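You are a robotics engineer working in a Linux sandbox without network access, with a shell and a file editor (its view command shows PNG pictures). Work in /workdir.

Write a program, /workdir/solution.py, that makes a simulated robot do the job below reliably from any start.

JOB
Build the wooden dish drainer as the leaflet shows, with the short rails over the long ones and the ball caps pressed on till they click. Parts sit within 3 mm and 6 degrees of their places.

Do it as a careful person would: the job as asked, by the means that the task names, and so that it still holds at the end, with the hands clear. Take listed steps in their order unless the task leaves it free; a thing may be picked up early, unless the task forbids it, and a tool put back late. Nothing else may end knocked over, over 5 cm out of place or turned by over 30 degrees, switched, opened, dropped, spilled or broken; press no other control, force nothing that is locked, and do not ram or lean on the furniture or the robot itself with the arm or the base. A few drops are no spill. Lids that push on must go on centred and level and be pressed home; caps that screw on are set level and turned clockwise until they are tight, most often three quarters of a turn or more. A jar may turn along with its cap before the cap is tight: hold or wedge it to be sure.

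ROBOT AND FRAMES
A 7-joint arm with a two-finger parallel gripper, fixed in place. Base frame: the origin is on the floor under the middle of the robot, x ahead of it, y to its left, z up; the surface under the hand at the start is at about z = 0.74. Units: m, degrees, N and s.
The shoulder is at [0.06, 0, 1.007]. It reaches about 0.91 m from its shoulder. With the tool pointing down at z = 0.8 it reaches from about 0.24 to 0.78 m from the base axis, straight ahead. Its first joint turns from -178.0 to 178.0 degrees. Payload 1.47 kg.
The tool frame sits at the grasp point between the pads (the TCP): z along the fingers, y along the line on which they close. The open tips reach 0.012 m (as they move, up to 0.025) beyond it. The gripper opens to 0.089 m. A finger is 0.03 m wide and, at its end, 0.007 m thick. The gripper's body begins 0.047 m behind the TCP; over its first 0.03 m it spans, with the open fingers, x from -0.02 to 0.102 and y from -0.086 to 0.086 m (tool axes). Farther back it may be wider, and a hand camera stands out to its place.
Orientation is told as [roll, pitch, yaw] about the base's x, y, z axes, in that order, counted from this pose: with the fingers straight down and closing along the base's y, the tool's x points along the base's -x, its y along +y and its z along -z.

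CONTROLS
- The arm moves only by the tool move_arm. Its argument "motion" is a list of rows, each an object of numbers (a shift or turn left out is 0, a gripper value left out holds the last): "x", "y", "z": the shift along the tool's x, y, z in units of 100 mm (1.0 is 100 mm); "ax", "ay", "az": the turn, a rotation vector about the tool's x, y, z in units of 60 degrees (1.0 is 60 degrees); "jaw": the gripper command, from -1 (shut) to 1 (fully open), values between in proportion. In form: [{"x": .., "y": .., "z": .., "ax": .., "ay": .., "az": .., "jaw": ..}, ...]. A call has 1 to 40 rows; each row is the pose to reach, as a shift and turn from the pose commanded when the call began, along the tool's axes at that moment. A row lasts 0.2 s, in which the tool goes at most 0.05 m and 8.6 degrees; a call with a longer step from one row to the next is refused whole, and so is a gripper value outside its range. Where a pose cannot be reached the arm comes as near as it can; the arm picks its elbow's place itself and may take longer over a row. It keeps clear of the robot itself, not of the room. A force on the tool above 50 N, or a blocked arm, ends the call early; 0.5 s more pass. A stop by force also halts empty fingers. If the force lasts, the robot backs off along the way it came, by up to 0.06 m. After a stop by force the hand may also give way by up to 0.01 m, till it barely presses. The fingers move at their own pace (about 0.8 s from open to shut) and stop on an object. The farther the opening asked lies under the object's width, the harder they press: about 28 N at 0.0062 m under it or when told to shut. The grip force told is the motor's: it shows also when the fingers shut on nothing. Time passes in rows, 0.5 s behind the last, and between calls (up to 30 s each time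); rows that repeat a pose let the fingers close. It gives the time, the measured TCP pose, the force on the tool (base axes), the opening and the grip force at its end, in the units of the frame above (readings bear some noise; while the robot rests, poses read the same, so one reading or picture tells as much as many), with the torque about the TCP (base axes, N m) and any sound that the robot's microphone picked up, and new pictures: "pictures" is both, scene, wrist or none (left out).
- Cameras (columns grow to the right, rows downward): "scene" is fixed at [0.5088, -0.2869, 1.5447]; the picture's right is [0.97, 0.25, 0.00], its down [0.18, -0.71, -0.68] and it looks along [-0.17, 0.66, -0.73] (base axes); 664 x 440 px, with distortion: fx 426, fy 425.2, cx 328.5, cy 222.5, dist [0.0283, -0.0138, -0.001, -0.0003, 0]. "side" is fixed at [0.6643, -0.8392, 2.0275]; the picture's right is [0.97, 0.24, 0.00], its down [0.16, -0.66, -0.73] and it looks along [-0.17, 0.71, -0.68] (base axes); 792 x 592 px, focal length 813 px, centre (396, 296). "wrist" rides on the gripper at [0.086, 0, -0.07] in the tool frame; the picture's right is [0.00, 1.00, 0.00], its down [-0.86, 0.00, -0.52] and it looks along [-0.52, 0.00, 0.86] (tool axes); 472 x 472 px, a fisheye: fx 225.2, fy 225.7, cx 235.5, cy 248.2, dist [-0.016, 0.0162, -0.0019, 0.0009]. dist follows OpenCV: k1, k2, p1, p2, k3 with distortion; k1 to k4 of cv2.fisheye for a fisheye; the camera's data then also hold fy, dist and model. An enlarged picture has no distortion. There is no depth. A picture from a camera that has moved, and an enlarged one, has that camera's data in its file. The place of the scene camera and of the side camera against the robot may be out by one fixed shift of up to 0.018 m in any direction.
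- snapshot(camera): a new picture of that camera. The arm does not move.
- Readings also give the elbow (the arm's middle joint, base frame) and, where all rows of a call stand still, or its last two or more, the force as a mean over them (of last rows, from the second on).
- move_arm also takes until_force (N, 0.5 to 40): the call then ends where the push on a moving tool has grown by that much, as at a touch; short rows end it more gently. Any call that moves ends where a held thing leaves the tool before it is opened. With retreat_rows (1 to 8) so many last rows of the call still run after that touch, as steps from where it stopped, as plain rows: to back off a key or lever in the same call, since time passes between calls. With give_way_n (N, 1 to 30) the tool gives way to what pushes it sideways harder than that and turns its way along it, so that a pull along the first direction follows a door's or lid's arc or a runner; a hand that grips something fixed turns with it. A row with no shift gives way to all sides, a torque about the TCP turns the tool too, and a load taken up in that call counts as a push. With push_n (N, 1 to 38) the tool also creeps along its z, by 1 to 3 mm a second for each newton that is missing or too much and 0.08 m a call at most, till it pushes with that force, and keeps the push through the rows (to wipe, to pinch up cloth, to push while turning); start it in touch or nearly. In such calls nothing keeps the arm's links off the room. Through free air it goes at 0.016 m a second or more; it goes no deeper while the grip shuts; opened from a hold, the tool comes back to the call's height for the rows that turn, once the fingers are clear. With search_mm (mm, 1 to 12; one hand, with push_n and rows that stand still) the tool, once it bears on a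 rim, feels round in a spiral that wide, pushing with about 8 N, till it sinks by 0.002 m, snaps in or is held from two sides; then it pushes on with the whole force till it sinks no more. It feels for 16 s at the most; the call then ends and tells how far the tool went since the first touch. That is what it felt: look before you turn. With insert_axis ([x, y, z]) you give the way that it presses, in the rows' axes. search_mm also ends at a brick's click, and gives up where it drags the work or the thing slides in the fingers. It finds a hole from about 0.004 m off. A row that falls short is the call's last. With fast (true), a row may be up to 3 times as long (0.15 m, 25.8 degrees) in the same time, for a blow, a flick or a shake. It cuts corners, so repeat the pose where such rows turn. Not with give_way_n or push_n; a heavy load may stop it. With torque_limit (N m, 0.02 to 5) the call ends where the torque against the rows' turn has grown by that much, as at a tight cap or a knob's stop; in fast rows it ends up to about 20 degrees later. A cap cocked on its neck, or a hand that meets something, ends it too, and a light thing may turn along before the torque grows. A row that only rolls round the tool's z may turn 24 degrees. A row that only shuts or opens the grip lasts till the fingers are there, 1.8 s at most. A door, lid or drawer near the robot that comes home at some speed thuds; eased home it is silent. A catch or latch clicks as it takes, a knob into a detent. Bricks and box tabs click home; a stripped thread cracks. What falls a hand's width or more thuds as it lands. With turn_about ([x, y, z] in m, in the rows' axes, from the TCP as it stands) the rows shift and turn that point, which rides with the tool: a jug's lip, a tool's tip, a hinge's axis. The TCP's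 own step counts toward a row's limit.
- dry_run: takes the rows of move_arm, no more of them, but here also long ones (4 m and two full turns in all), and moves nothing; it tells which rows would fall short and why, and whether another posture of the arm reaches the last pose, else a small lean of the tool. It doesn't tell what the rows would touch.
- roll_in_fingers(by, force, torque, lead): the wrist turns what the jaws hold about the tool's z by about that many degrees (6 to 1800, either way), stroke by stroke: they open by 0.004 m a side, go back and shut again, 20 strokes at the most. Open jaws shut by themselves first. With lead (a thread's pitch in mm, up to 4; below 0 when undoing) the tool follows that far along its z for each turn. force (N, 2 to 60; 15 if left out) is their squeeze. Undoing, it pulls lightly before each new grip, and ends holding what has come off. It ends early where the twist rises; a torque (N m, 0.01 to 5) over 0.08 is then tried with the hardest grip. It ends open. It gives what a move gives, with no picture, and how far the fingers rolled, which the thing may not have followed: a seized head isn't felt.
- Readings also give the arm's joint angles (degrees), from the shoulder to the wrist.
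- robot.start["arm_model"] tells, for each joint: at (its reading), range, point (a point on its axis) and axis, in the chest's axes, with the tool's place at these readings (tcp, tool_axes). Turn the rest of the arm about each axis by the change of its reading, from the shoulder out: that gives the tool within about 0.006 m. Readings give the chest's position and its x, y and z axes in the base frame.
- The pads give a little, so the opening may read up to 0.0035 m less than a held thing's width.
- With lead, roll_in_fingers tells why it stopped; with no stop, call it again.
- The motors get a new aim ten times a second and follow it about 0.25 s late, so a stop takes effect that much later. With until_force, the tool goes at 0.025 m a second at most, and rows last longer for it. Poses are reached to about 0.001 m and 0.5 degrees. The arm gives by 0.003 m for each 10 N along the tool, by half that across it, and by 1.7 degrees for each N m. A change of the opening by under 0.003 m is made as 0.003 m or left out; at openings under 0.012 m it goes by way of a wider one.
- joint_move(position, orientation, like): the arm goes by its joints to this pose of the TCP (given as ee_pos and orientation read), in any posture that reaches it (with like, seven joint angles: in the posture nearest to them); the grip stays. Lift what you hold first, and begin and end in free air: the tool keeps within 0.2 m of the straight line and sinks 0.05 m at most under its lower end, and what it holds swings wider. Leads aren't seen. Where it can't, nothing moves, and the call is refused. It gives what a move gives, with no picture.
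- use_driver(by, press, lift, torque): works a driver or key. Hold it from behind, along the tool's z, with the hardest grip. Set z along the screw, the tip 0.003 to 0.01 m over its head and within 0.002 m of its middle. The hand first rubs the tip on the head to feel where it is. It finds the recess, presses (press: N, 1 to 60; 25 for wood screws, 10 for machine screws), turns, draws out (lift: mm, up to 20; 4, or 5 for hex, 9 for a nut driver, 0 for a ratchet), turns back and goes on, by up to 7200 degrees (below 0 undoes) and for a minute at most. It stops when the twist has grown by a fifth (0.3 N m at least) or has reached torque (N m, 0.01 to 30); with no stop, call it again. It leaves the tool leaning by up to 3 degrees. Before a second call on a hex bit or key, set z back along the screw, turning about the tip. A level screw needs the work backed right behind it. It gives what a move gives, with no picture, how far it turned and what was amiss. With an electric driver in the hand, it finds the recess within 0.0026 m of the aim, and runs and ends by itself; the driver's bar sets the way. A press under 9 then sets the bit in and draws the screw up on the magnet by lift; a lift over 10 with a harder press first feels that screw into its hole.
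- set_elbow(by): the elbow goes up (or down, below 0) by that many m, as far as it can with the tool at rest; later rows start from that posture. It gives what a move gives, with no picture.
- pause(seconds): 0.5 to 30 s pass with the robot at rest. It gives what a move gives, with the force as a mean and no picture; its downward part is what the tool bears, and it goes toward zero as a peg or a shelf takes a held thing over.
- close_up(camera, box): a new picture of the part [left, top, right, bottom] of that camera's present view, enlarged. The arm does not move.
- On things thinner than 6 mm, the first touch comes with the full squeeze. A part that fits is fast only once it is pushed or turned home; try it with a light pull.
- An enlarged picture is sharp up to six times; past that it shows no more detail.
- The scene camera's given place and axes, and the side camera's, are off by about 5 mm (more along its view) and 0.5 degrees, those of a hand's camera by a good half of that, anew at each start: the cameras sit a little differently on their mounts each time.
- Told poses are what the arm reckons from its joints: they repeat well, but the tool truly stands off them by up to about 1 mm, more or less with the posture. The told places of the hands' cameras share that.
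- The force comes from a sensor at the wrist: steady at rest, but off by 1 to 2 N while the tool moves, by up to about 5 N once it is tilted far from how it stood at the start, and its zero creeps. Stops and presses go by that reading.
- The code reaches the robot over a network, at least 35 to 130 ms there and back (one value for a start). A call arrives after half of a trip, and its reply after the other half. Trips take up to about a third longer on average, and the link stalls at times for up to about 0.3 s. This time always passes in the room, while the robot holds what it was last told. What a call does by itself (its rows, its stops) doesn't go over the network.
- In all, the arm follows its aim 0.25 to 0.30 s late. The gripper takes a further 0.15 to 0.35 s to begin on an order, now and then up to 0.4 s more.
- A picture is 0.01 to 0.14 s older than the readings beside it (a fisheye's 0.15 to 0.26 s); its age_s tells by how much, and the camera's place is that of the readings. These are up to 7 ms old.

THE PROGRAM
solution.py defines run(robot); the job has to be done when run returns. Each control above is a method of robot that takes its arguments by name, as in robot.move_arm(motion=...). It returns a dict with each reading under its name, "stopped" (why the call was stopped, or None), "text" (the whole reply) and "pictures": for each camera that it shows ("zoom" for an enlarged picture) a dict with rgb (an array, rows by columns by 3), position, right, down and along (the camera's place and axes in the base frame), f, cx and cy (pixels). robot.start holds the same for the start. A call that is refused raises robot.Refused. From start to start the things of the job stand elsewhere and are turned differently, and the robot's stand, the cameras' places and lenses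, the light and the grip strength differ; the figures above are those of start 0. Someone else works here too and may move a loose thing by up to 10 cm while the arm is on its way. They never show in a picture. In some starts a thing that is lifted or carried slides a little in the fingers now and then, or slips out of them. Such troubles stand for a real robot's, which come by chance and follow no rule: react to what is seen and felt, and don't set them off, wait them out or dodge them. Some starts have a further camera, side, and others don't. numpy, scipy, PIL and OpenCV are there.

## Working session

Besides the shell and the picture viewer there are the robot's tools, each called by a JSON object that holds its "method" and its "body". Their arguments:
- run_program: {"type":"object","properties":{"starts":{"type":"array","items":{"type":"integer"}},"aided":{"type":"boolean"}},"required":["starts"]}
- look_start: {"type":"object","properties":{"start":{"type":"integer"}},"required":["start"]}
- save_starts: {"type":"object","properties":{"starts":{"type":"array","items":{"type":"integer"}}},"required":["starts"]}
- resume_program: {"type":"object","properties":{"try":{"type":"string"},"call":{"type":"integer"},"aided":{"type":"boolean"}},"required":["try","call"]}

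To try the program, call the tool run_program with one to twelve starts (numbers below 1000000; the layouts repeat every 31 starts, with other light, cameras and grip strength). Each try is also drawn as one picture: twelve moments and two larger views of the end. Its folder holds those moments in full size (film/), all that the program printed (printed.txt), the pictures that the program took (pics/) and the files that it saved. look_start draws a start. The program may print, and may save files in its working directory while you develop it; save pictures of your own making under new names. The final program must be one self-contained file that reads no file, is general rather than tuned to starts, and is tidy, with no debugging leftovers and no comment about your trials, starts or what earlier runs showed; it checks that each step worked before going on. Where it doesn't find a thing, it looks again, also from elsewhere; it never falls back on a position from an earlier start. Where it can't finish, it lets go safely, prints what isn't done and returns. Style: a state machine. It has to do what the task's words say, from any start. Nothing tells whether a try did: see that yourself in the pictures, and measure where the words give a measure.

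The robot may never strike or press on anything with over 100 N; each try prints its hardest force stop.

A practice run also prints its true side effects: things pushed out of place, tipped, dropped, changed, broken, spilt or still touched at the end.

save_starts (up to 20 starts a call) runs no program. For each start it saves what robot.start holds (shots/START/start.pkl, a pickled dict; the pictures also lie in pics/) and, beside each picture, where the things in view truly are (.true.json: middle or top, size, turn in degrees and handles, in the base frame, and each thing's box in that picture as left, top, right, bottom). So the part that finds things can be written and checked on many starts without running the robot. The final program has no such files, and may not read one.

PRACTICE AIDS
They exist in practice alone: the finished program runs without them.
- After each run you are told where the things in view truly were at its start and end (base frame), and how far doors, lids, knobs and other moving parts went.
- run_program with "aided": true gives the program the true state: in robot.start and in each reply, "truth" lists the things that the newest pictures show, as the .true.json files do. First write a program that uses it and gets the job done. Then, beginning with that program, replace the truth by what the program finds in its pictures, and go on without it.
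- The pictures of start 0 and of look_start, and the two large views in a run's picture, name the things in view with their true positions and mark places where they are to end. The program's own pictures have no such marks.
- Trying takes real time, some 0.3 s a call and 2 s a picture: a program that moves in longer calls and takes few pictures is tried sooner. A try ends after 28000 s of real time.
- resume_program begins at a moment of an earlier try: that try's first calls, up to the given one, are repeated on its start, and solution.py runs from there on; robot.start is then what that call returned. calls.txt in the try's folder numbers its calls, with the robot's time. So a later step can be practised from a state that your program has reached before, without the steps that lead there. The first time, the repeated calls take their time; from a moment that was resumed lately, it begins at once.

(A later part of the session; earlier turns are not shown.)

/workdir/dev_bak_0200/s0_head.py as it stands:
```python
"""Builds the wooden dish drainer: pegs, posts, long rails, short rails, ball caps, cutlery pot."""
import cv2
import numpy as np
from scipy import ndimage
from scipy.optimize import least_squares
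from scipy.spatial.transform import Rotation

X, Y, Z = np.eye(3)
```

```bash
cd /workdir && cat dev/s1_geom.py dev/s2_view.py
```

```text
# ---------------------------------------------------------------- geometry

def unit(v):
    return v / (np.linalg.norm(v, axis=-1, keepdims=True) + 1e-12)


def wrap(degrees):
    return (degrees + 180.0) % 360.0 - 180.0


def turn(axis, degrees):
    """Rotation matrix (or stack of them) about a unit axis."""
    return Rotation.from_rotvec(np.multiply.outer(degrees, axis), degrees=True).as_matrix()


def bearing(v):
    return np.degrees(np.arctan2(v[..., 1], v[..., 0]))


def level(degrees):
    """Horizontal unit vector with that bearing."""
    a = np.radians(degrees)
    return np.stack([np.cos(a), np.sin(a), np.zeros_like(a)], -1)


def angle_between(a, b):
    return np.degrees(np.arccos(np.clip(np.sum(unit(a) * unit(b), -1), -1, 1)))


def at_height(p, z):
    return np.array([p[0], p[1], z])


def axes_along(axis):
    """A frame with its z along an axis and its y level."""
    side = unit(np.cross(Z, axis) + 1e-7 * Y)
    return np.column_stack([np.cross(side, axis), side, axis])


def tool_axes(heading, lean=0.0):
    """Tool pointing down, its x along `heading`, the fingers leaning that way by `lean` degrees."""
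    return turn(Z, heading) @ np.diag([1.0, -1.0, -1.0]) @ turn(Y, lean)


class Pose:
    """A rigid placement; `a @ b` chains two, `a(points)` maps points."""

    def __init__(self, p=(0, 0, 0), R=None):
        self.p = np.array(p, float)
        self.R = np.eye(3) if R is None else np.array(R, float)

    @staticmethod
    def flat(x, y, z, yaw):
        return Pose((x, y, z), turn(Z, yaw))

    def __call__(self, points):
        return np.asarray(points) @ self.R.T + self.p

    def __matmul__(self, other):
        product = self.R @ other.R
        return Pose(self(other.p), 1.5 * product - 0.5 * product @ product.T @ product)  # stays orthonormal

    def inverse(self):
        return Pose(-self.R.T @ self.p, self.R.T)

    def shifted(self, by):
        return Pose(self.p + by, self.R)

    def nudged(self, step):
        """Moved along its own axes by step[:3] (mm) and turned about them by step[3:] (degrees)."""
        return self @ Pose(step[:3] / 1000, Rotation.from_rotvec(step[3:], degrees=True).as_matrix())

    def gap_to(self, other):
        """Distance and angle to another pose."""
        angle = Rotation.from_matrix(self.R.T @ other.R).magnitude()
        return np.linalg.norm(self.p - other.p), np.degrees(angle)

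    @property
    def yaw(self):
        return bearing(self.R[:, 0])


# ---------------------------------------------------------------- pictures

class View:
    """A picture with its camera. `fix` corrects the camera's told place (see Pose.nudged)."""

    def __init__(self, picture, fix):
        self.rgb = picture["rgb"].astype(np.float32)
        self.height, self.width = self.rgb.shape[:2]
        axes = np.array([picture[k] for k in ("right", "down", "along")]).T
        self.told = Pose(picture["position"], Rotation.from_matrix(axes).as_matrix())
        self.pose = self.told.nudged(fix)
        self.focal = np.array([picture["f"], picture.get("fy", picture["f"])])
        self.centre = np.array([picture["cx"], picture["cy"]])
        self.model = picture.get("model")
        self.dist = picture.get("dist")
        self.screens = []

    @property
    def eye(self):
        return self.pose.p

    def project(self, points):
        q = (np.asarray(points) - self.eye) @ self.pose.R
        xy, depth = q[..., :2], q[..., 2:]
        if self.model == "fisheye":
            radius = np.linalg.norm(xy, axis=-1, keepdims=True) + 1e-12
            theta = np.minimum(np.arctan2(radius, depth), 1.7)
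            xy = xy / radius * theta * np.polyval([*self.dist[::-1], 1], theta ** 2)
        else:
            xy = np.clip(xy / np.maximum(depth, 1e-6), -20, 20)
            if self.model:
                k1, k2, p1, p2, k3 = self.dist
                r2 = np.minimum(np.sum(xy ** 2, -1, keepdims=True), 1.5)
                slant = np.array([p2, p1])
                xy = xy * (np.polyval([k3, k2, k1, 1], r2) + 2 * (xy @ slant)[..., None]) + r2 * slant
        return xy * self.focal + self.centre

    def rays(self, pixels):
        """Unit rays (base frame) through pixels."""
        xy = (np.asarray(pixels, float) - self.centre) / self.focal
        if self.model == "fisheye":
            radius = np.linalg.norm(xy, axis=-1, keepdims=True) + 1e-12
            theta = radius
            for _ in range(5):
                theta = radius / np.polyval([*self.dist[::-1], 1], theta ** 2)
            q = np.concatenate([xy / radius * np.sin(theta), np.cos(theta)], -1)
        else:
            if self.model:
                xy = cv2.undistortPoints(xy.reshape(-1, 1, 2), np.eye(3), np.array(self.dist)).reshape(xy.shape)
            q = np.concatenate([xy, np.ones_like(xy[..., :1])], -1)
        return unit(q) @ self.pose.R.T

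    def on_plane(self, pixels, z):
        rays = self.rays(pixels)
        return self.eye + rays * (z - self.eye[2]) / np.minimum(rays[..., 2:], -1e-6)

    def inside(self, pixels):
        ok = np.all((pixels >= 1) & (pixels <= [self.width - 2, self.height - 2]), -1)
        if self.model == "fisheye":
            ok &= np.linalg.norm((pixels - self.centre) / self.focal, axis=-1) < 1.08
        return ok

    def lookup(self, pixels, image):
        """Values of an image of the picture's size at pixels; NaN outside the picture."""
        rows = pixels.reshape(-1, pixels.shape[-2], 2).astype(np.float32)
        values = np.concatenate([cv2.remap(image, rows[i:i + 30000], None, cv2.INTER_LINEAR)
                                 for i in range(0, len(rows), 30000)])
        values = values.reshape(pixels.shape[:-1] + image.shape[2:])
        values[~self.inside(pixels)] = np.nan
        return values

    def sample(self, points):
        return self.lookup(self.project(points), self.rgb)

    def pixel_size(self, point):
        """Width in metres that one pixel covers at a point."""
        d = np.asarray(point) - self.eye
        slant = 1.0 if self.model == "fisheye" else np.maximum(unit(d) @ self.pose.R[:, 2], 0.2) ** 1.5
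        return np.linalg.norm(d, axis=-1) * slant / self.focal[0]

    def hidden(self, points):
        """Which points lie behind something that is known to stand in the way."""
        blocked = np.zeros(points.shape[:-1], bool)
        for box in self.screens:
            blocked |= box.hides(self.eye, points)
        return blocked
```

```bash
cd /workdir && cat dev/s0_head.py dev/s3_edges.py dev/s4_arm.py
```

```text
"""Builds the wooden dish drainer: pegs, posts, long rails, short rails, ball caps, cutlery pot."""
from collections import namedtuple

import cv2
import numpy as np
from scipy import ndimage
from scipy.optimize import least_squares
from scipy.spatial.transform import Rotation

X, Y, Z = np.eye(3)


# ---------------------------------------------------------------- solids and edge models

class Box:
    """An oriented box, used both as an obstacle and as something that blocks the view."""

    def __init__(self, pose, low, high):
        low, high = np.array(low, float), np.array(high, float)
        self.pose = pose @ Pose((low + high) / 2)
        self.half = np.abs(high - low) / 2

    def moved(self, pose):
        return Box(pose @ self.pose, -self.half, self.half)

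    def distance(self, points):
        q = np.abs((points - self.pose.p) @ self.pose.R) - self.half
        return np.linalg.norm(np.maximum(q, 0), axis=-1) + np.minimum(q.max(-1), 0)

    def wires(self, count):
        """Points along the box's twelve edges."""
        lines = np.array([[(t, a, b) for t in np.linspace(-1, 1, count)] for a in (1, -1) for b in (1, -1)])
        return self.pose(np.vstack([np.roll(lines, k, -1) for k in range(3)]).reshape(-1, 3) * self.half)

    def hides(self, eye, points, slack=0.002):
        start = (eye - self.pose.p) @ self.pose.R
        if np.all(np.abs(start) < self.half):
            return np.zeros(points.shape[:-1], bool)
        way = (points - eye) @ self.pose.R + 1e-12
        a, b = (-self.half - start) / way, (self.half - start) / way
        enter, leave = np.minimum(a, b).max(-1), np.maximum(a, b).min(-1)
        return (enter < leave) & (leave > 0) & (enter < 1 - slack / np.linalg.norm(way, axis=-1))


BRIGHT, DARK, EITHER = 1.0, -1.0, 0.0


def edge_rows(points, tangents, outward, sign):
    """Edge samples as rows: point, tangent, outward direction, and whether the inside is BRIGHT or DARK."""
    points, tangents, outward = np.broadcast_arrays(points, tangents, outward)
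    return np.column_stack([points, tangents, outward, np.full(len(points), sign)])


def line_edges(a, b, outward, sign, spacing):
    a, b = np.array(a, float), np.array(b, float)
    count = max(2, int(np.linalg.norm(b - a) / spacing))
    return edge_rows(a + np.outer((np.arange(count) + 0.5) / count, b - a), unit(b - a), outward, sign)


def arc_edges(centre, radius, sign, count=16, middle=0.0, span=360.0):
    angles = middle + span * ((np.arange(count) + 0.5) / count - 0.5)
    return edge_rows(np.array(centre) + radius * level(angles), level(angles + 90), level(angles), sign)


def rectangle_edges(length, width, z, sign, spacing, corner=0.002):
    a, b = length / 2, width / 2
    sides = [line_edges((corner - a, s * b, z), (a - corner, s * b, z), s * Y, sign, spacing) for s in (1, -1)]
    ends = [line_edges((s * a, corner - b, z), (s * a, b - corner, z), s * X, sign, spacing) for s in (1, -1)]
    return np.vstack(sides + ends)


def place_edges(edges, pose):
    return np.column_stack([pose(edges[:, :3]), edges[:, 3:6] @ pose.R.T, edges[:, 6:9] @ pose.R.T, edges[:, 9]])


class Profile:
    """A turned shape: (radius, z) corners in mm, from the middle of its foot round to the axis again.

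    `creases` are the corners whose circles also show where they are not part of the outline.
    """

    def __init__(self, corners, creases):
        self.corners = np.array(corners, float) / 1000
        self.creases = creases
        self.steps = np.diff(self.corners, axis=0)
        self.normals = unit(self.steps[:, ::-1] * [1, -1])
        self.radius, self.height = self.corners.max(0)
        self.solid = np.zeros((500, 140), np.uint8)
        cv2.fillPoly(self.solid, [np.round(self.corners * 4000 + [0, 4]).astype(np.int32)], 1)
        self.solid = cv2.erode(self.solid, np.ones((3, 3)))

    def edges(self, eye):
        """The edges that show from `eye`, given in the shape's own frame."""
        facing, away = bearing(eye), np.hypot(eye[0], eye[1]) + 1e-9
        rows = [self._circle(i, eye) for i in range(1, len(self.corners) - 1)]
        for (radius, z), step, (out, up) in zip(self.corners, self.steps, self.normals):
            cosine = (radius * out - (eye[2] - z) * up) / (away * out) if out > 0.05 else 2.0
            if abs(cosine) < 1 and np.hypot(*step) > 0.003:
                for side in level(facing + np.array([-1, 1]) * np.degrees(np.arccos(cosine))):
                    start = radius * side + z * Z
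                    rows.append(line_edges(start, start + step[0] * side + step[1] * Z, side, EITHER, 0.003))
        edges = np.vstack(rows)
        probes = edges[:, :3] + np.geomspace(0.001, 0.08, 24)[:, None, None] * unit(eye - edges[:, :3])
        cells = np.round(np.array([probes[..., 2] * 4000 + 4, np.hypot(probes[..., 0], probes[..., 1]) * 4000]))
        return edges[~ndimage.map_coordinates(self.solid, cells, order=0).any(0)]

    def _circle(self, i, eye):
        radius, z = self.corners[i]
        edges = arc_edges(z * Z, radius, EITHER, int(np.clip(3000 * radius, 24, 60)))
        sight = unit(eye - edges[:, :3])
        flat = np.column_stack([np.sum(sight * edges[:, 6:9], 1), sight[:, 2]])
        shown = np.sum(flat @ self.normals[i - 1:i + 1].T > 0, 1)
        clear = np.linalg.norm(np.cross(sight, edges[:, 3:6]), axis=1) > 0.3
        return edges[clear & ((shown == 1) | ((shown == 2) & (i in self.creases)))]


# ---------------------------------------------------------------- finding and fitting

def ground_grid(centre, half, z, step):
    """Points of a level square, rows along y and columns along x."""
    ticks = np.arange(-half, half + step / 2, step)
    x, y = np.meshgrid(centre[0] + ticks, centre[1] + ticks)
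    return np.stack([x, y, np.full_like(x, z)], -1)


def slope_map(views, grid, tint):
    """Direction of the brightness slope over a level grid, its strength saturating at 1 in each view."""
    total, weight = 0, 0
    for view in views:
        grey = np.log(view.sample(grid) @ tint + 12)
        grey[view.hidden(grid)] = np.nan
        slope = np.nan_to_num(np.dstack(np.gradient(grey)[::-1])).astype(np.float32)
        slope = cv2.GaussianBlur(slope, (0, 0), 0.7)
        trust = (np.isfinite(grey) / view.pixel_size(grid) ** 2)[..., None]
        total = total + trust * slope / (np.linalg.norm(slope, axis=-1, keepdims=True) + 0.04)
        weight = weight + trust
    return cv2.GaussianBlur((total / (weight + 1e-9)).astype(np.float32), (0, 0), 0.6)


def search_flat(views, edges, z, centre, half, yaws, step=0.0025, count=1, tint=(0, 0.5, 0.5)):
    """The best placements (score, pose) of a model of level edges within `half` of `centre`."""
    size = int(np.linalg.norm(edges[:, :2], axis=1).max() / step) + 2
    scores = 0
    for height in np.unique(edges[:, 2]):
        grid = ground_grid(centre, half + size * step, z + height, step)
        slope, layer = slope_map(views, grid, np.array(tint, np.float32)), []
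        for yaw in yaws:
            turned = place_edges(edges[edges[:, 2] == height], Pose(R=turn(Z, yaw)))
            cells = np.round(turned[:, :2] / step).astype(int) + size
            pattern = np.zeros((2 * size + 1, 2 * size + 1, 2), np.float32)
            np.add.at(pattern, (cells[:, 1], cells[:, 0]), -turned[:, 9:] * turned[:, 6:8] / len(edges))
            layer.append(cv2.matchTemplate(slope, pattern, cv2.TM_CCORR))
        scores = scores + np.array(layer)
    best, which = np.max(scores, 0), np.argmax(scores, 0)
    found = []
    for _ in range(count):
        row, col = np.unravel_index(np.argmax(best), best.shape)
        x, y, _ = grid[row + size, col + size]
        found.append((float(best[row, col]), Pose.flat(x, y, z, yaws[which[row, col]])))
        cv2.circle(best, (int(col), int(row)), int(0.02 / step), -1.0, -1)
    return found


def observe_edges(view, edges, reach):
    """Looks across each placed edge sample for the nearest strong edge in the picture.

    Returns which samples are in sight, which of those showed an edge, and where the edges were seen.
    """
    points, tangents = edges[:, :3], edges[:, 3:6]
    across = unit(np.cross(tangents, points - view.eye))
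    across *= np.sign(np.sum(across * edges[:, 6:9], -1, keepdims=True) + 1e-9)
    pixel = view.pixel_size(points)
    step = np.maximum(pixel * 0.6, reach / 14)
    ticks = np.arange(-18, 19)
    probes = points[:, None] + (step[:, None] * ticks)[..., None] * across[:, None]
    slide = (np.maximum(pixel, 0.0002)[:, None] * tangents)[:, None]
    profile = np.mean([view.sample(probes + k * slide) for k in (-1, 0, 1)], 0)
    in_sight = ~np.isnan(profile[:, 12:-12]).any((1, 2)) & ~view.hidden(points)
    profile = np.where(np.isnan(profile), np.nan_to_num(profile[:, 18:19]), profile)
    slope = ndimage.gaussian_filter1d(profile, 1.5, axis=1, order=1)
    slope /= ndimage.gaussian_filter1d(profile, 8, axis=1) + 20
    strength = np.where(edges[:, 9:] == EITHER, np.sqrt(np.mean(slope ** 2, -1)), -edges[:, 9:] * slope.mean(-1))
    offsets = np.abs(ticks) * step[:, None] / np.maximum(reach, 2 * pixel)[:, None]
    peaks = (strength >= np.roll(strength, 1, 1)) & (strength > np.roll(strength, -1, 1)) & (offsets <= 1)
    merit = np.where(peaks, np.sqrt(np.maximum(strength, 0)) * (1 - 0.5 * offsets ** 2), 0)
    k = np.clip(np.argmax(merit, 1), 1, len(ticks) - 2)
    rows = np.arange(len(edges))
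    before, top, after = (strength[rows, k + d] for d in (-1, 0, 1))
    shift = ticks[k] + np.clip((before - after) / (2 * (before - 2 * top + after) - 1e-9), -0.5, 0.5)
    seen = in_sight & (merit[rows, k] > 0) & (top > 0.009)
    return in_sight, seen, points + (shift * step)[:, None] * across


def edge_errors(eye, rays, edges):
    """How far each ray passes from its edge, in mm."""
    return np.sum(unit(np.cross(edges[:, 3:6], rays)) * (edges[:, :3] - eye), -1) * 1000


class Fit:
    """Fits an edge model to pictures.

    `model(eye)` gives the edges in the thing's frame; `spread` is how far (mm, degrees) the pose may be off
    along and about the axes of `frame` (by default its own), with 0 for what is known.
    """

    def __init__(self, model, pose, views, spread, reaches, frame=None):
        spread = np.array(spread, float)
        free = spread > 0
        frame = pose if frame is None else frame
        mount = frame.inverse() @ pose
        change = np.zeros(6)

        def posed(values):
            change[free] = values
            return frame.nudged(change) @ mount

        def errors(values):
            guess = posed(values)
            return np.concatenate([edge_errors(view.eye, rays, place_edges(edges, guess)) / noise
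                                   for view, edges, rays, noise in self.sightings])

        values = np.zeros(free.sum())
        for reach in reaches:
            self.pose = posed(values)
            self.in_sight = self._observe(model, views, reach)
            for _ in range(4):
                now = errors(values)
                slopes = np.array([errors(values + 0.01 * d) - now for d in np.eye(len(values))]).T / 0.01
                weights = 1 / (1 + (now / 1.5) ** 2) / 4
                stiffness = slopes.T @ (slopes * weights[:, None]) + np.diag(spread[free] ** -2.0)
                values = values - np.linalg.solve(stiffness, slopes.T @ (weights * now) + values / spread[free] ** 2)
        self.pose = posed(values)
        self.change = change
        self.doubt = np.zeros(6)
        self.doubt[free] = np.sqrt(np.diag(np.linalg.inv(stiffness)))
        self.support = int(np.sum(np.abs(errors(values)) < 2))
        self.share = self.support / max(self.in_sight, 12)

    def _observe(self, model, views, reach):
        self.sightings, total = [], 0
        for view in views:
            edges = model(self.pose.inverse()(view.eye))
            in_sight, seen, points = observe_edges(view, place_edges(edges, self.pose), reach)
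            noise = 1000 * np.maximum(view.pixel_size(points[seen]) * 0.3, max(reach / 8, 0.00012))
            self.sightings.append((view, edges[seen], unit(points[seen] - view.eye), noise))
            total += in_sight.sum()
        return total


# ---------------------------------------------------------------- the arm

UPPER_ARM, FOREARM, FOREARM_KINK, WRIST_OFFSET, HAND_LENGTH = 0.2977, 0.3512, 12.75, 0.076, 0.247
FULL_GAP = 0.0889
POINTING_DOWN = np.diag([-1.0, 1.0, -1.0])


def tip_reach(gap):
    """How far the finger tips stand beyond the TCP at an opening."""
    return np.sqrt(0.055 ** 2 - (gap / 2 - 0.009) ** 2) - 0.030


def hand_boxes(gap):
    """The hand's solids in the tool frame, fingers first."""
    tip, inner, here = tip_reach(gap), gap / 2, Pose()
    boxes = []
    for s in (1, -1):
        boxes += [Box(here, (-0.016, s * inner, tip - 0.011), (0.016, s * (inner + 0.0075), tip)),
                  Box(here, (-0.016, s * inner, tip - 0.038), (0.016, s * (inner + 0.015), tip - 0.010))]
    for s in (1, -1):
        boxes += [Box(here, (-0.018, s * (inner + 0.004), tip - 0.055), (0.018, s * (inner + 0.026), tip - 0.036)),
                  Box(here, (-0.016, s * (inner + 0.004), -0.085), (0.016, s * (0.056 + gap / 3), tip - 0.052))]
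    return boxes + [Box(here, (-0.021, -0.052, -0.080), (0.021, 0.052, -0.046)),
                    Box(here, (-0.038, -0.052, -0.170), (0.038, 0.052, -0.080)),
                    Box(here, (-0.064, -0.020, -0.120), (-0.030, 0.020, -0.076)),
                    Box(here, (0.068, -0.020, -0.105), (0.110, 0.020, -0.046)),
                    Box(here, (0.030, -0.010, -0.135), (0.090, 0.010, -0.085))]


def skin(boxes, spacing=0.011):
    """Points spread over the surfaces of boxes."""
    points = []
    for box in boxes:
        ticks = [np.linspace(-h, h, max(2, int(np.ceil(2 * h / spacing)) + 1)) for h in box.half]
        grid = np.stack(np.meshgrid(*ticks), -1).reshape(-1, 3)
        points.append(box.pose(grid[np.any(np.isclose(np.abs(grid), box.half), 1)]))
    return np.vstack(points)


class Posture:
    """How the arm stands, with its elbow up, for a tool pose."""

    def __init__(self, shoulder, pose):
        axis = pose.R[:, 2]
        self.flange = pose.p - HAND_LENGTH * axis
        forearm = unit((self.flange - shoulder) * [1, 1, 0])
        for _ in range(6):
            offset = unit(forearm - (forearm @ axis) * axis)
            self.wrist = self.flange - WRIST_OFFSET * offset
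            way = self.wrist - shoulder
            self.span = np.linalg.norm(way)
            out = unit(way * [1, 1, 0])
            cosine = (UPPER_ARM ** 2 + self.span ** 2 - FOREARM ** 2) / (2 * UPPER_ARM * self.span)
            rise = np.arcsin(way[2] / self.span) + np.arccos(np.clip(cosine, -1, 1))
            self.elbow = shoulder + UPPER_ARM * (np.cos(rise) * out + np.sin(rise) * Z)
            dip = np.arctan2((self.wrist - self.elbow)[2], (self.wrist - self.elbow) @ out) - np.radians(FOREARM_KINK)
            forearm = np.cos(dip) * out + np.sin(dip) * Z
        self.bend = np.degrees(np.arccos(forearm @ axis))
        self.swivel = np.degrees(np.arccos(np.clip(np.cross(axis, offset) @ np.cross(out, Z), -1, 1)))
        self.roll = np.degrees(np.arctan2(-offset @ pose.R[:, 1], offset @ pose.R[:, 0]))

    @property
    def easy(self):
        """Within reach and well away from the joints' limits and the wrist's dead point."""
        return 0.19 < self.span < 0.636 and 18 < self.bend < 150 and self.swivel < 85 and abs(self.roll) < 155

    @property
    def possible(self):
        """Good enough to pass through."""
        return 0.17 < self.span < 0.642 and 10 < self.bend < 160 and self.swivel < 100 and abs(self.roll) < 168

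    def spine(self):
        """Points along the middle of the wrist and forearm."""
        return np.vstack([np.linspace(self.flange, self.wrist, 3), np.linspace(self.wrist, self.elbow, 6)])


class Arm:
    """Moves the tool in the base frame and keeps the latest readings."""

    def __init__(self, robot):
        self.robot = robot
        self.shoulder = np.array(robot.start["chest position"]) + robot.start["arm_model"]["point"][1]
        self.jaw, self.clicked = 1.0, False
        self.read(robot.start)
        self.aim = self.pose

    def read(self, reply):
        turned = Rotation.from_euler("xyz", reply["orientation"], degrees=True).as_matrix()
        self.pose = Pose(reply["ee_pos"], turned @ POINTING_DOWN)
        self.force = np.array(reply.get("mean force", reply["wrist_force"]))
        self.torque = np.array(reply["wrist_torque"])
        self.gap = reply["finger_gap"]
        self.joints = np.array(reply["joint angles"])
        self.clicked |= any(sound in str(reply.get("heard")) for sound in ("snap", "click"))
        self.reply = reply

    def posture(self, pose):
        return Posture(self.shoulder, pose)

    def polar(self, pose):
        """A pose as bearing, radius, height, lean (two) and twist, all told from the shoulder's axis."""
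        out = pose.p - self.shoulder
        local = turn(Z, -bearing(out)) @ pose.R
        lean = unit(np.cross(-Z, local[:, 2])) * angle_between(-Z, local[:, 2])
        twist = bearing(Rotation.from_rotvec(-lean, degrees=True).apply(local[:, 0]))
        return np.array([bearing(out), np.hypot(out[0], out[1]), pose.p[2], lean[0], lean[1], twist])

    def from_polar(self, polar):
        heading, radius, z, lean_x, lean_y, twist = polar
        lean = Rotation.from_rotvec([lean_x, lean_y, 0], degrees=True).as_matrix()
        return Pose(at_height(self.shoulder + radius * level(heading), z), turn(Z, heading) @ lean @ tool_axes(twist))

    def run(self, poses, **options):
        """Sends poses as rows. Returns why the arm stopped early, or None."""
        for first in range(0, len(poses), 40):
            batch, back = poses[first:first + 40], self.aim.inverse()
            rows = []
            for pose in batch:
                step = back @ pose
                values = np.r_[step.p * 10, Rotation.from_matrix(step.R).as_rotvec(degrees=True) / 60]
                rows.append(dict(zip(("x", "y", "z", "ax", "ay", "az"), values.tolist()), jaw=self.jaw))
            self.read(self.robot.move_arm(motion=rows, **options))
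            stopped = self.reply["stopped"]
            if stopped and "on the row's line" in stopped:
                way = unit(batch[-1].p - self.aim.p)
                self.aim = Pose(self.aim.p + way * (way @ (self.pose.p - self.aim.p)), batch[-1].R)
            elif stopped or "push_n" in options or "give_way_n" in options:
                self.aim = self.pose
            else:
                self.aim = batch[-1]
            if stopped:
                return stopped
        return None

    def resync(self):
        """At rest in free air: draws the reckoned aim to within the joints' play of the measured pose."""
        shift, swing = self.aim.p - self.pose.p, Rotation.from_matrix(self.pose.R.T @ self.aim.R).as_rotvec(True)
        self.aim = self.pose.nudged(np.r_[0, 0, 0, swing.clip(-0.15, 0.15)]).shifted(shift.clip(-0.0004, 0.0004))

    def line(self, goal, step=0.02, rest=0, **options):
        """A straight move in rows of at most `step`, then `rest` rows standing still."""
        distance, angle = self.aim.gap_to(goal)
        count = int(max(1, np.ceil(distance / step), np.ceil(angle / 5)))
        swing = Rotation.from_matrix(self.aim.R.T @ goal.R).as_rotvec()
        poses = [Pose(self.aim.p + t * (goal.p - self.aim.p), self.aim.R @ Rotation.from_rotvec(t * swing).as_matrix())
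                 for t in np.arange(1, count + 1) / count]
        return self.run(poses + [goal] * rest, **options)

    def press(self, force, rows, **options):
        """Bears straight down with a steady force."""
        return self.run([self.aim] * rows, push_n=force, insert_axis=(-self.aim.R[2]).tolist(), **options)

    def ease(self, idle):
        """Backs off till the force is back at `idle`, its reading in free air."""
        for _ in range(4):
            load = self.force - idle
            if np.linalg.norm(load) < 1.5:
                break
            self.line(self.aim.shifted(load * [0.00015, 0.00015, 0.0005]), 0.005, rest=2)
        self.resync()

    def set_gap(self, gap):
        self.jaw = float(np.clip(2 * gap / FULL_GAP - 1, -1, 1))

    def grip(self, gap):
        """Opens or shuts the fingers at rest."""
        self.set_gap(gap)
        self.run([self.aim] * 3)

    def wait(self, seconds):
        self.read(self.robot.pause(seconds=seconds))

    def raise_elbow(self):
        """Undoes the sideways drift of the elbow."""
        if abs(wrap(self.joints[2])) > 20:
            self.read(self.robot.set_elbow(by=0.1))
            self.resync()

    def jump(self, goal):
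        """Goes to a pose by the joints, into the elbow-up posture."""
        angles = Rotation.from_matrix(goal.R @ POINTING_DOWN).as_euler("xyz", degrees=True)
        heading, *_, twist = self.polar(goal)
        self.read(self.robot.joint_move(position=goal.p.tolist(), orientation=angles.tolist(),
                                        like=[float(heading), -15, 0, 115, 0, 65, float(-twist)]))
        self.aim = self.pose if self.reply["stopped"] else goal
```

```bash
cd /workdir && cat dev/s5_things.py
```

```text
# ---------------------------------------------------------------- the kit (metres)

TABLE = 0.74
BOARD_TOP, TRAY_TOP = TABLE + 0.024, TABLE + 0.012
HOLE_DEPTH, BLOCK_HEIGHT, TENON = 0.018, 0.018, 0.016
HERE = Pose()

PEG_HOLES = [(x, y) for y in (0.04, -0.04) for x in (-0.088, -0.044, 0.0)]
CORNER_HOLES = [(x, y) for y in (0.102, -0.102) for x in (-0.132, 0.132)]
RECESS, RECESS_RADIUS = (0.072, 0.0), 0.0303
TRAY_PEGS = [(x, y) for y in (-0.018, 0.042) for x in (-0.07, 0.0, 0.07)]
TRAY_POSTS = [(x, 0.122) for x in (-0.087, -0.029, 0.029, 0.087)]
TRAY_POT = (0.0, -0.1, 0.0)

BOARD_EDGES = np.vstack([rectangle_edges(0.3, 0.24, 0, BRIGHT, 0.01), arc_edges((*RECESS, 0), RECESS_RADIUS, DARK, 32)]
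                        + [arc_edges((x, y, 0), 0.0072, DARK, 16) for x, y in PEG_HOLES + CORNER_HOLES])
TRAY_EDGES = rectangle_edges(0.236, 0.324, 0, DARK, 0.01, corner=0.016)
LEAFLET_TOP = np.array([0, 0.15, 0.26])
LEAFLET_EDGES = np.vstack([line_edges(-0.21 * X, 0.21 * X, -Y, BRIGHT, 0.012)]
                          + [edge_rows(np.outer(np.repeat([0.1, 0.3, 0.5, 0.7], 3), LEAFLET_TOP) + 0.21 * s * X,
                                       unit(LEAFLET_TOP), s * X, BRIGHT) for s in (1, -1)])


def round_boxes(radius, low, high):
    """Boxes that together fill an upright cylinder."""
    if radius < 0.008:
        return [Box(HERE, (-radius, -radius, low), (radius, radius, high))]
    return [Box(Pose.flat(0, 0, 0, yaw), (-radius, -0.41 * radius, low), (radius, 0.41 * radius, high))
            for yaw in (0, 45, 90, 135)]


def overshoot_marks(axis, across, half_length, radius):
    """Marks just past both ends of a long thing, where its outline must not run on."""
    return np.array([[*(end * (half_length + beyond) * axis + side * radius * across), *axis, -0.025]
                     for end in (1, -1) for side in (1, -1) for beyond in (0.011, 0.023)])


class Grasp:
    """The tool's pose in a part's frame: the point `contact` lies `depth` from the tips and `aside` along the pads."""

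    def __init__(self, kind, contact, lean, depth, aside=0.0, cost=0.0):
        self.tool = Pose(contact, tool_axes(0, lean)) @ Pose((-aside, 0, depth - tip_reach(kind.width)))
        self.cost = cost


class Kind:
    """What all parts of one sort share.

    `grasps` serve to seat a part and `shifts` to set it down elsewhere; `spins` leave its shape unchanged;
    `spine` holds distances from its middle along its `axis`, and its radii there.
    """

    is_round = True
    is_green = is_reversible = False

    def usable(self, grasps):
        """Those grasps in which the part keeps clear of the hand behind the fingers."""
        body, hand = skin(self.boxes), hand_boxes(self.width)[4:]
        return [grasp for grasp in grasps
                if all(box.distance(grasp.tool.inverse()(body)).min() > 0.003 for box in hand)]

    def sag(self, axes):
        """How far each station of the spine reaches below the part's middle."""
        along, radii = self.spine
        return radii * np.sqrt(np.clip(1 - axes[..., 2:] ** 2, 0, 1)) - along * axes[..., 2:]

    def resting_height(self, relief, middles, axes):
        """The lowest that the middle can lie, for many placements."""
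        stations = middles[:, None] + self.spine[0][:, None] * axes[:, None]
        return np.max(relief.ground(stations) + self.sag(axes), 1)


class Turned(Kind):
    """A turned part; its frame is at its foot, with z along it. `sections` (radius, from z, to z) enclose it."""

    axis = Z

    def __init__(self, name, profile, sections, mark_count):
        self.name, self.edges, self.height, self.length = name, profile.edges, profile.height, profile.height
        self.width = 2 * profile.radius
        self.opening = min(self.width + 0.018, FULL_GAP)
        self.middle = self.height / 2 * Z
        self.boxes = [box for section in sections for box in round_boxes(*np.array(section) / 1000)]
        self.spins = [Pose(R=turn(Z, angle)) for angle in range(0, 360, 15)]
        stations = np.vstack([np.linspace(a, b, 2 + int(abs(b[1] - a[1]) / 0.015))[1:]
                              for a, b in zip(profile.corners, profile.corners[1:])])
        self.spine = stations[:, 1] - self.height / 2, stations[:, 0]
        sketches = [profile.edges(self.middle + 0.22 * turn(Y, angle) @ Z) for angle in range(2, 180, 4)]
        usual = np.mean([len(edges) for edges in sketches])
        self.marks = np.array([np.column_stack([edges[np.linspace(0, len(edges) - 1, mark_count).astype(int), :6],
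                                                np.full(mark_count, len(edges) / usual / mark_count)])
                               for edges in sketches])
        self.marks[..., :3] -= self.middle

    def pose_at(self, middle, axis):
        return Pose(middle, axes_along(axis)) @ Pose(-self.middle)

    def outline(self, middles, axes, eye):
        """Points, tangents and weights of the edges that show from `eye`, for many placements."""
        side = unit(np.cross(axes, eye - middles))
        frames = np.stack([np.cross(side, axes), side, axes], 1)
        marks = self.marks[np.minimum(angle_between(axes, eye - middles) // 4, 44).astype(int)]
        return middles[:, None] + marks[..., :3] @ frames, marks[..., 3:6] @ frames, marks[..., 6]


class Rod(Turned):
    """A long turned part that is held `hold` above its foot."""

    def __init__(self, name, profile, sections, hold, leans, is_reversible=False, is_green=False):
        super().__init__(name, profile, sections, 26)
        self.is_green, self.is_reversible = is_green, is_reversible
        if is_reversible:
            self.spins += [Pose(self.height * Z, turn(X, 180)) @ spin for spin in self.spins]
        beyond = overshoot_marks(Z, Y, self.height / 2, sections[0][0] / 1000)
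        self.marks = np.concatenate([self.marks, np.broadcast_to(beyond, (len(self.marks), *beyond.shape))], 1)
        self.grasps = [Grasp(self, hold * Z, lean, 0.014, cost=abs(lean) / 30) for lean in leans]
        _, low, high = np.array(max(sections)) / 1000
        holds = [z for z in hold + 0.016 * np.arange(-5, 2) if low - 0.002 < z < high + 0.002]
        self.shifts = self.usable(Grasp(self, z * Z, lean, depth, aside, cost=abs(hold - z) * 80 + abs(aside) * 200)
                                  for z in holds for lean, depth, aside in self.slants(profile.radius))

    @staticmethod
    def slants(radius):
        """(lean, depth, aside) that keep the fingers' corners off the ground when the rod lies flat."""
        found = [(lean, 0.012, 0.0) for lean in (0, 20, 40, -20)]
        for lean in (-90, -75, -55, -45, -35, -30, 55, 65, 70, 75, 80, 90):
            tip = np.radians(90 - abs(lean))
            for room in (min(radius - 0.0017, 0.02), 0.004):
                depth = min(0.014, max(0.003, room / 2), room) if tip else min(room, 0.014)
                overhang = np.clip((room - depth * np.cos(tip)) / (np.sin(tip) + 1e-9), 0, 0.016) if tip else 0.016
                found.append((lean, depth, np.sign(lean) * (0.016 - overhang)))
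        return found

    @staticmethod
    def likely_axes(rng, count):
        """Directions in which a dropped rod tends to lie."""
        draw = rng.random(count)
        rise = np.select([draw < 0.1, draw < 0.55, draw < 0.85], [89.9, 0, rng.normal(0, 12, count)],
                         rng.uniform(-80, 80, count))
        return unit(level(rng.uniform(0, 360, count)) + np.tan(np.radians(rise))[:, None] * Z)

    @staticmethod
    def unrest(tilt):
        """The cost of setting a rod down at a tilt, for the sake of what remains to do."""
        return 0.0 if tilt < 1 else 70.0 if abs(tilt - 90) < 1 else np.inf


class Cap(Turned):
    is_green = True

    def __init__(self):
        dome = [(13 * np.cos(a), 12.3 + 13 * np.sin(a)) for a in np.radians(range(0, 91, 15))]
        profile = Profile([(0, 12), (4.7, 12), (4.7, 0), (9, 0), (12.2, 5)] + dome, (2, 3, 5))
        super().__init__("ball cap", profile, [(13, 0, 25.3)], 64)
        self.grasps = [Grasp(self, self.middle, lean, depth, aside - lean * 0.00012,
                             abs(lean) / 25 + abs(aside) * 200 + (0.008 - depth) * 500)
                       for lean in (0, 10, 20, 30, 40, -10) for depth in (0.008, 0.005) for aside in (0, 0.007, -0.007)]
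        self.shifts = [Grasp(self, self.middle, lean, 0.005, aside, (aside * 200 + 0.4) ** 2)
                       for lean in range(-180, 180, 5) for aside in (-0.011, -0.007, -0.003, 0.002, 0.007, 0.011)]
        self.shifts += [Grasp(self, self.middle, 0, 0.003, aside, 3.0) for aside in np.arange(-0.012, 0.013, 0.002)]
        self.presses = [Grasp(self, self.middle, lean, -self.width / 2) for lean in (0, 10, 20, 30)]

    @staticmethod
    def likely_axes(rng, count):
        return unit(np.where(rng.random((count, 1)) < 0.05, Z + 0.001 * X, rng.normal(size=(count, 3))))

    @staticmethod
    def unrest(tilt):
        """Up to a small tilt a cap drops onto its flat; above that it has to be turned again."""
        return tilt / 4 if tilt < 16 else 20 + tilt / 2


class Rail(Kind):
    """A flat bar with a hole at each end; its frame is under its middle, with x along it."""

    axis = X
    spins = [HERE, Pose(R=turn(Z, 180))]
    is_round, is_reversible = False, True
    width, height, opening = 0.024, 0.010, 0.042

    def __init__(self, name, length):
        self.name, self.length = name, length
        self.middle = self.height / 2 * Z
        self.boxes = [Box(HERE, (-length / 2, -0.012, 0), (length / 2, 0.012, self.height))]
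        self.spine = np.linspace(-0.5, 0.5, 31) * length, self.height / 2
        self.holes = [s * (length / 2 - 0.014) for s in (1, -1)]
        self.top_edges = self._face(self.height, 0.005, 24)
        face = self._face(self.height / 2, 0.03, 4)[:, :6]
        self.marks = np.vstack([np.column_stack([face, np.full(len(face), 1 / len(face))]),
                                overshoot_marks(X, Y, length / 2, 0.012)])
        self.grasps = [Grasp(self, (x, 0, 0.005), lean, depth, -0.0002 * lean,
                             abs(x - 0.03) * 20 + abs(lean) / 30 + (0.008 - depth) * 600)
                       for x in (-0.04, 0.0, 0.03, 0.045) for lean in (0, 10, 20, 30, -10) for depth in (0.008, 0.003)]
        self.shifts = [Grasp(self, (x, 0, 0.005), lean, 0.003, -0.0003 * lean, abs(x) * 40 + abs(lean) / 30)
                       for x in np.linspace(-0.4, 0.4, 9) * length for lean in (0, 15, 30, -15)]

    def _face(self, z, spacing, count):
        return np.vstack([rectangle_edges(self.length, self.width, z, BRIGHT, spacing)]
                         + [arc_edges((x, 0, z), 0.005, DARK, count) for x in self.holes])

    def edges(self, eye):
        return self.top_edges

    def pose_at(self, middle, axis):
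        return Pose(middle, axes_along(axis) @ turn(Y, -90)) @ Pose(-self.middle)

    def outline(self, middles, axes, eye):
        side = unit(np.cross(Z, axes))
        frames = np.stack([axes, side, np.cross(axes, side)], 1)
        return middles[:, None] + self.marks[:, :3] @ frames, self.marks[:, 3:6] @ frames, self.marks[:, 6]

    @staticmethod
    def likely_axes(rng, count):
        slope = rng.normal(0, 0.2, (count, 1)) * (rng.random((count, 1)) < 0.6)
        return unit(level(rng.uniform(0, 360, count)) + slope * Z)

    @staticmethod
    def unrest(tilt):
        return 0.0 if tilt < 1 else np.inf


PEG = Rod("peg", Profile([(0, 0), (4.5, 0), (6, 1.5), (6, 108.5), (4.5, 110), (0, 110)], (4,)),
          [(6, 0, 110)], 0.094, (0, 10, 20, 30, -10), is_reversible=True)
POST = Rod("post", Profile([(0, 0), (4.5, 0), (6, 1.5), (6, 16), (10, 16), (10, 62), (4.5, 62), (4.5, 91.5), (3, 93),
                            (0, 93)], (5, 8)),
           [(6, 0, 16), (10, 16, 62), (4.5, 62, 93)], 0.047, (0, 10, 20, 30, 40, -10))
POT = Rod("cutlery pot", Profile([(0, 0), (29.5, 0), (29.5, 110), (27, 110), (27, 3), (0, 3)], (2, 3)),
          [(29.5, 0, 110)], 0.096, (0, 10, -10), is_green=True)
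CAP = Cap()
LONG_RAIL, SHORT_RAIL = Rail("long rail", 0.292), Rail("short rail", 0.232)

TRAY_RODS = [(PEG, Pose((x, y, 0))) for x, y in TRAY_PEGS] + [(POST, Pose((x, y, 0.002))) for x, y in TRAY_POSTS]
TRAY_RAILS = [(kind, Pose.flat(x, 0, 0.01, 90))
              for kind, x in zip((LONG_RAIL, SHORT_RAIL) * 2, (-0.084, -0.028, 0.028, 0.084))]


class Seat:
    """A part's place in the board's frame, and how far above it the part first meets its hole or pin."""

    def __init__(self, kind, pose, entry):
        self.kind, self.pose, self.entry = kind, pose, entry


SEATS = ([Seat(PEG, Pose((x, y, -HOLE_DEPTH)), HOLE_DEPTH) for x, y in PEG_HOLES]
         + [Seat(POST, Pose((x, y, -TENON)), TENON) for x, y in CORNER_HOLES]
         + [Seat(LONG_RAIL, Pose((0, y, 0.046)), 0.031) for y in (0.102, -0.102)]
         + [Seat(SHORT_RAIL, Pose.flat(x, 0, 0.056, 90), 0.021) for x in (-0.132, 0.132)]
         + [Seat(CAP, Pose((x, y, 0.066)), 0.011) for x, y in CORNER_HOLES]
         + [Seat(POT, Pose((*RECESS, -HOLE_DEPTH)), HOLE_DEPTH)])


class Base:
    """The board or a tray. Its frame is on its top face; `spots` are places on it where a part can be set down."""

    def __init__(self, name, top, extents, spots):
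        self.name, self.top, self.spots = name, top, np.array(spots)
        self.shape = [Box(HERE, low, high) for low, high in extents]
        self.pose = None

    def boxes(self):
        return [box.moved(self.pose) for box in self.shape] if self.pose else []


KNOWN, ROUGH, LOST = "known", "roughly known", "lost"


class Part:
    """One piece of the kit: where it is believed to be, how well that is known, and its seat once it is in."""

    def __init__(self, kind, pose, base=None, status=KNOWN):
        self.kind, self.pose, self.base, self.status = kind, pose, base, status
        self.seat = None
        self.is_pressed = False

    @property
    def middle(self):
        return self.pose(self.kind.middle)

    @property
    def tilt(self):
        return angle_between(self.pose.R[:, 2], Z)

    def ends(self):
        """Groups of points on it that are worth a close view."""
        if self.kind.is_round:
            return [self.pose([(0, 0, 0), self.kind.height * Z])]
        return [self.pose([(x, 0, 0), (0.7 * x, 0, 0)]) for x in self.kind.holes]

    def boxes(self):
        if self.status == LOST:
            return [Box(Pose(at_height(self.middle, TABLE)), (-0.1, -0.1, 0), (0.1, 0.1, 0.03 + self.kind.height))]
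        return [box.moved(self.pose) for box in self.kind.boxes]


class World:
    """What is known about the things on the table."""

    def __init__(self):
        plate = ((-0.118, -0.162, -0.012), (0.118, 0.162, 0))
        self.board = Base("board", BOARD_TOP, [((-0.15, -0.12, -0.024), (0.15, 0.12, 0))],
                          [(x, y, 0) for x in (-0.066, 0.03, 0.085) for y in (-0.07, 0.07)])
        self.peg_tray = Base("peg tray", TRAY_TOP, [plate, ((-0.088, -0.036, 0), (0.088, 0.060, BLOCK_HEIGHT)),
                                                    ((-0.105, 0.105, 0), (0.105, 0.139, BLOCK_HEIGHT))],
                             [(x, -0.085, 0) for x in (-0.07, 0, 0.07)]
                             + [(x, 0.012, BLOCK_HEIGHT) for x in (-0.035, 0.035)])
        self.rail_tray = Base("rail tray", TRAY_TOP,
                              [plate] + [((-0.107, y - 0.005, 0), (0.107, y + 0.005, 0.01)) for y in (0.07, -0.07)],
                              [(x, y, 0) for x in (-0.07, 0, 0.07) for y in (-0.115, 0, 0.115)])
        self.bases = [self.board, self.peg_tray, self.rail_tray]
        self.leaflet = None
        self.parts = []

    def stock(self):
        """Lists the parts that come on the trays."""
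        for base, kit in ((self.peg_tray, TRAY_RODS), (self.rail_tray, TRAY_RAILS)):
            self.parts += [Part(kind, base.pose @ pose, base) for kind, pose in kit]

    def empty_seats(self):
        return [seat for seat in SEATS if all(part.seat is not seat for part in self.parts)]

    def seat_under(self, part):
        """The empty seat in which a part is found to sit, or None."""
        kind = part.kind
        for seat in self.empty_seats():
            pose = self.board.pose @ seat.pose
            swing = angle_between(pose.R @ kind.axis, part.pose.R @ kind.axis)
            if (seat.kind is kind and np.linalg.norm(pose(kind.middle) - part.middle) < 0.0025
                    and min(swing, 180 - swing if kind.is_reversible else swing) < 5):
                return seat
        return None

    def edges(self, base):
        """The level edges by which a base, with what it still carries, is recognised."""
        if base is self.board:
            return np.vstack([BOARD_EDGES] + [place_edges(part.kind.top_edges, part.seat.pose)
                                              for part in self.parts if part.seat and not part.kind.is_round])
        kit = TRAY_RODS if base is self.peg_tray else TRAY_RAILS
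        rows = [TRAY_EDGES]
        for kind, pose in kit:
            there = not self.parts or any(part.base is base and part.pose.gap_to(base.pose @ pose)[0] < 0.01
                                          for part in self.parts)
            if there and kind.is_round:
                radius, z = (0.006, 0.110) if kind is PEG else (0.010, 0.062)
                rows.append(arc_edges(pose(z * Z), radius, BRIGHT, 10))
            elif there:
                rows.append(place_edges(kind.top_edges[::2], pose))
            elif kind.is_round:
                rows.append(arc_edges(at_height(pose.p, BLOCK_HEIGHT), 0.0072, DARK, 10))
        return np.vstack(rows)

    def low_solids(self):
        return [box for base in self.bases for box in base.boxes()]

    def standing_solids(self, *left_out):
        leaflet = [Box(self.leaflet, (-0.215, 0.15 * t - 0.004, 0), (0.215, 0.17, 0.26 * t + 0.026))
                   for t in np.arange(0, 1, 0.1)] if self.leaflet else []
        return leaflet + [box for part in self.parts if part not in left_out for box in part.boxes()]

    def solids(self, *left_out):
        return self.low_solids() + self.standing_solids(*left_out)

    def recess(self):
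        """The middle of the floor of the pot's recess."""
        return self.board.pose((*RECESS, -HOLE_DEPTH)) if self.board.pose else None

    def floor(self):
        """The relief of the bare table, board and trays."""
        return Relief(self.low_solids(), self.recess())

    def relief(self, *left_out):
        return Relief(self.solids(*left_out), self.recess())

    def clearance(self, points, *left_out):
        """How far points are from the table and the things on it, also under overhangs."""
        board, *others = self.solids(*left_out)
        local = points - self.recess()
        hollow = np.minimum(RECESS_RADIUS - np.linalg.norm(local[..., :2], axis=-1), local[..., 2])
        centre = points.reshape(-1, 3).mean(0)
        near = np.linalg.norm(points - centre, axis=-1).max() + 0.03
        return np.min([points[..., 2] - TABLE, np.maximum(board.distance(points), hollow)]
                      + [box.distance(points) for box in others if box.distance(centre) < near], 0)

    def outlying(self, point):
        """How far a point is from the board and the trays, where the table is sure to be."""
        return min(box.distance(point) for box in self.low_solids())

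    def sockets(self, kind):
        """The poses in which a part sits in a hole or on pins."""
        poses = [self.board.pose @ seat.pose for seat in self.empty_seats() if seat.kind is kind]
        if kind in (PEG, POST):
            mouths = np.vstack([self.cups(), self.board.pose([(x, y, 0) for x, y in PEG_HOLES + CORNER_HOLES])])
            poses = [Pose(mouth - (HOLE_DEPTH if kind is PEG else TENON) * Z) for mouth in mouths]
        return poses

    def cups(self):
        """The mouths of the holes in the peg tray's blocks; they cradle a ball."""
        return self.peg_tray.pose([(x, y, BLOCK_HEIGHT) for x, y in TRAY_PEGS + TRAY_POSTS])

    def move(self, base, pose):
        """Takes a new pose for a base; what it carries goes along."""
        for part in self.parts:
            if part.base is base:
                part.pose = pose @ base.pose.inverse() @ part.pose
        base.pose = pose


class Relief:
    """A height map of the obstacles, widened by several margins. All approaches are from straight above."""

    CELL, CELLS = 0.002, 1100
    MARGINS = (0.0, 0.002, 0.006, 0.012, 0.024)

    def __init__(self, boxes, recess):
        top = np.full((self.CELLS, self.CELLS), TABLE, np.float32)
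        for corners in sorted((piece.wires(2) for box in boxes for piece in self._pieces(box)),
                              key=lambda corners: corners[:, 2].max()):
            cv2.fillConvexPoly(top, cv2.convexHull(self.cells(corners)), float(corners[:, 2].max()))
        if recess is not None:
            ticks = (np.arange(self.CELLS) - self.CELLS / 2) * self.CELL
            inside = np.hypot(ticks - recess[0], ticks[:, None] - recess[1]) < RECESS_RADIUS
            top[inside & (top < BOARD_TOP + 0.001)] = recess[2]
        sizes = [2 * round(margin / self.CELL) + 1 for margin in self.MARGINS]
        self.maps = [cv2.dilate(top, cv2.getStructuringElement(cv2.MORPH_ELLIPSE, (n, n))) for n in sizes]

    @staticmethod
    def _pieces(box):
        """A sloping box cut into short lengths, so that its low end does not count as high."""
        longest = np.eye(3)[np.argmax(box.half)]
        count = 8 if 0.05 < abs(box.pose.R[2] @ longest) < 0.95 else 1
        half = box.half * (1 - longest + longest / count)
        return [Box(box.pose @ Pose((2 * k + 1 - count) * half * longest), -half, half) for k in range(count)]

    def cells(self, points):
        return np.clip(np.round(points[..., :2] / self.CELL + self.CELLS / 2), 0, self.CELLS - 1).astype(np.int32)

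    def ground(self, points, grade=0):
        cells = self.cells(points)
        return self.maps[grade][cells[..., 1], cells[..., 0]]

    def headroom(self, points, grade=-1):
        return np.min(points[:, 2] - self.ground(points, grade))

    def grade(self, points):
        """How many of the margins the points keep."""
        return sum(self.headroom(points, grade) > 0.0008 for grade in range(len(self.MARGINS)))
```

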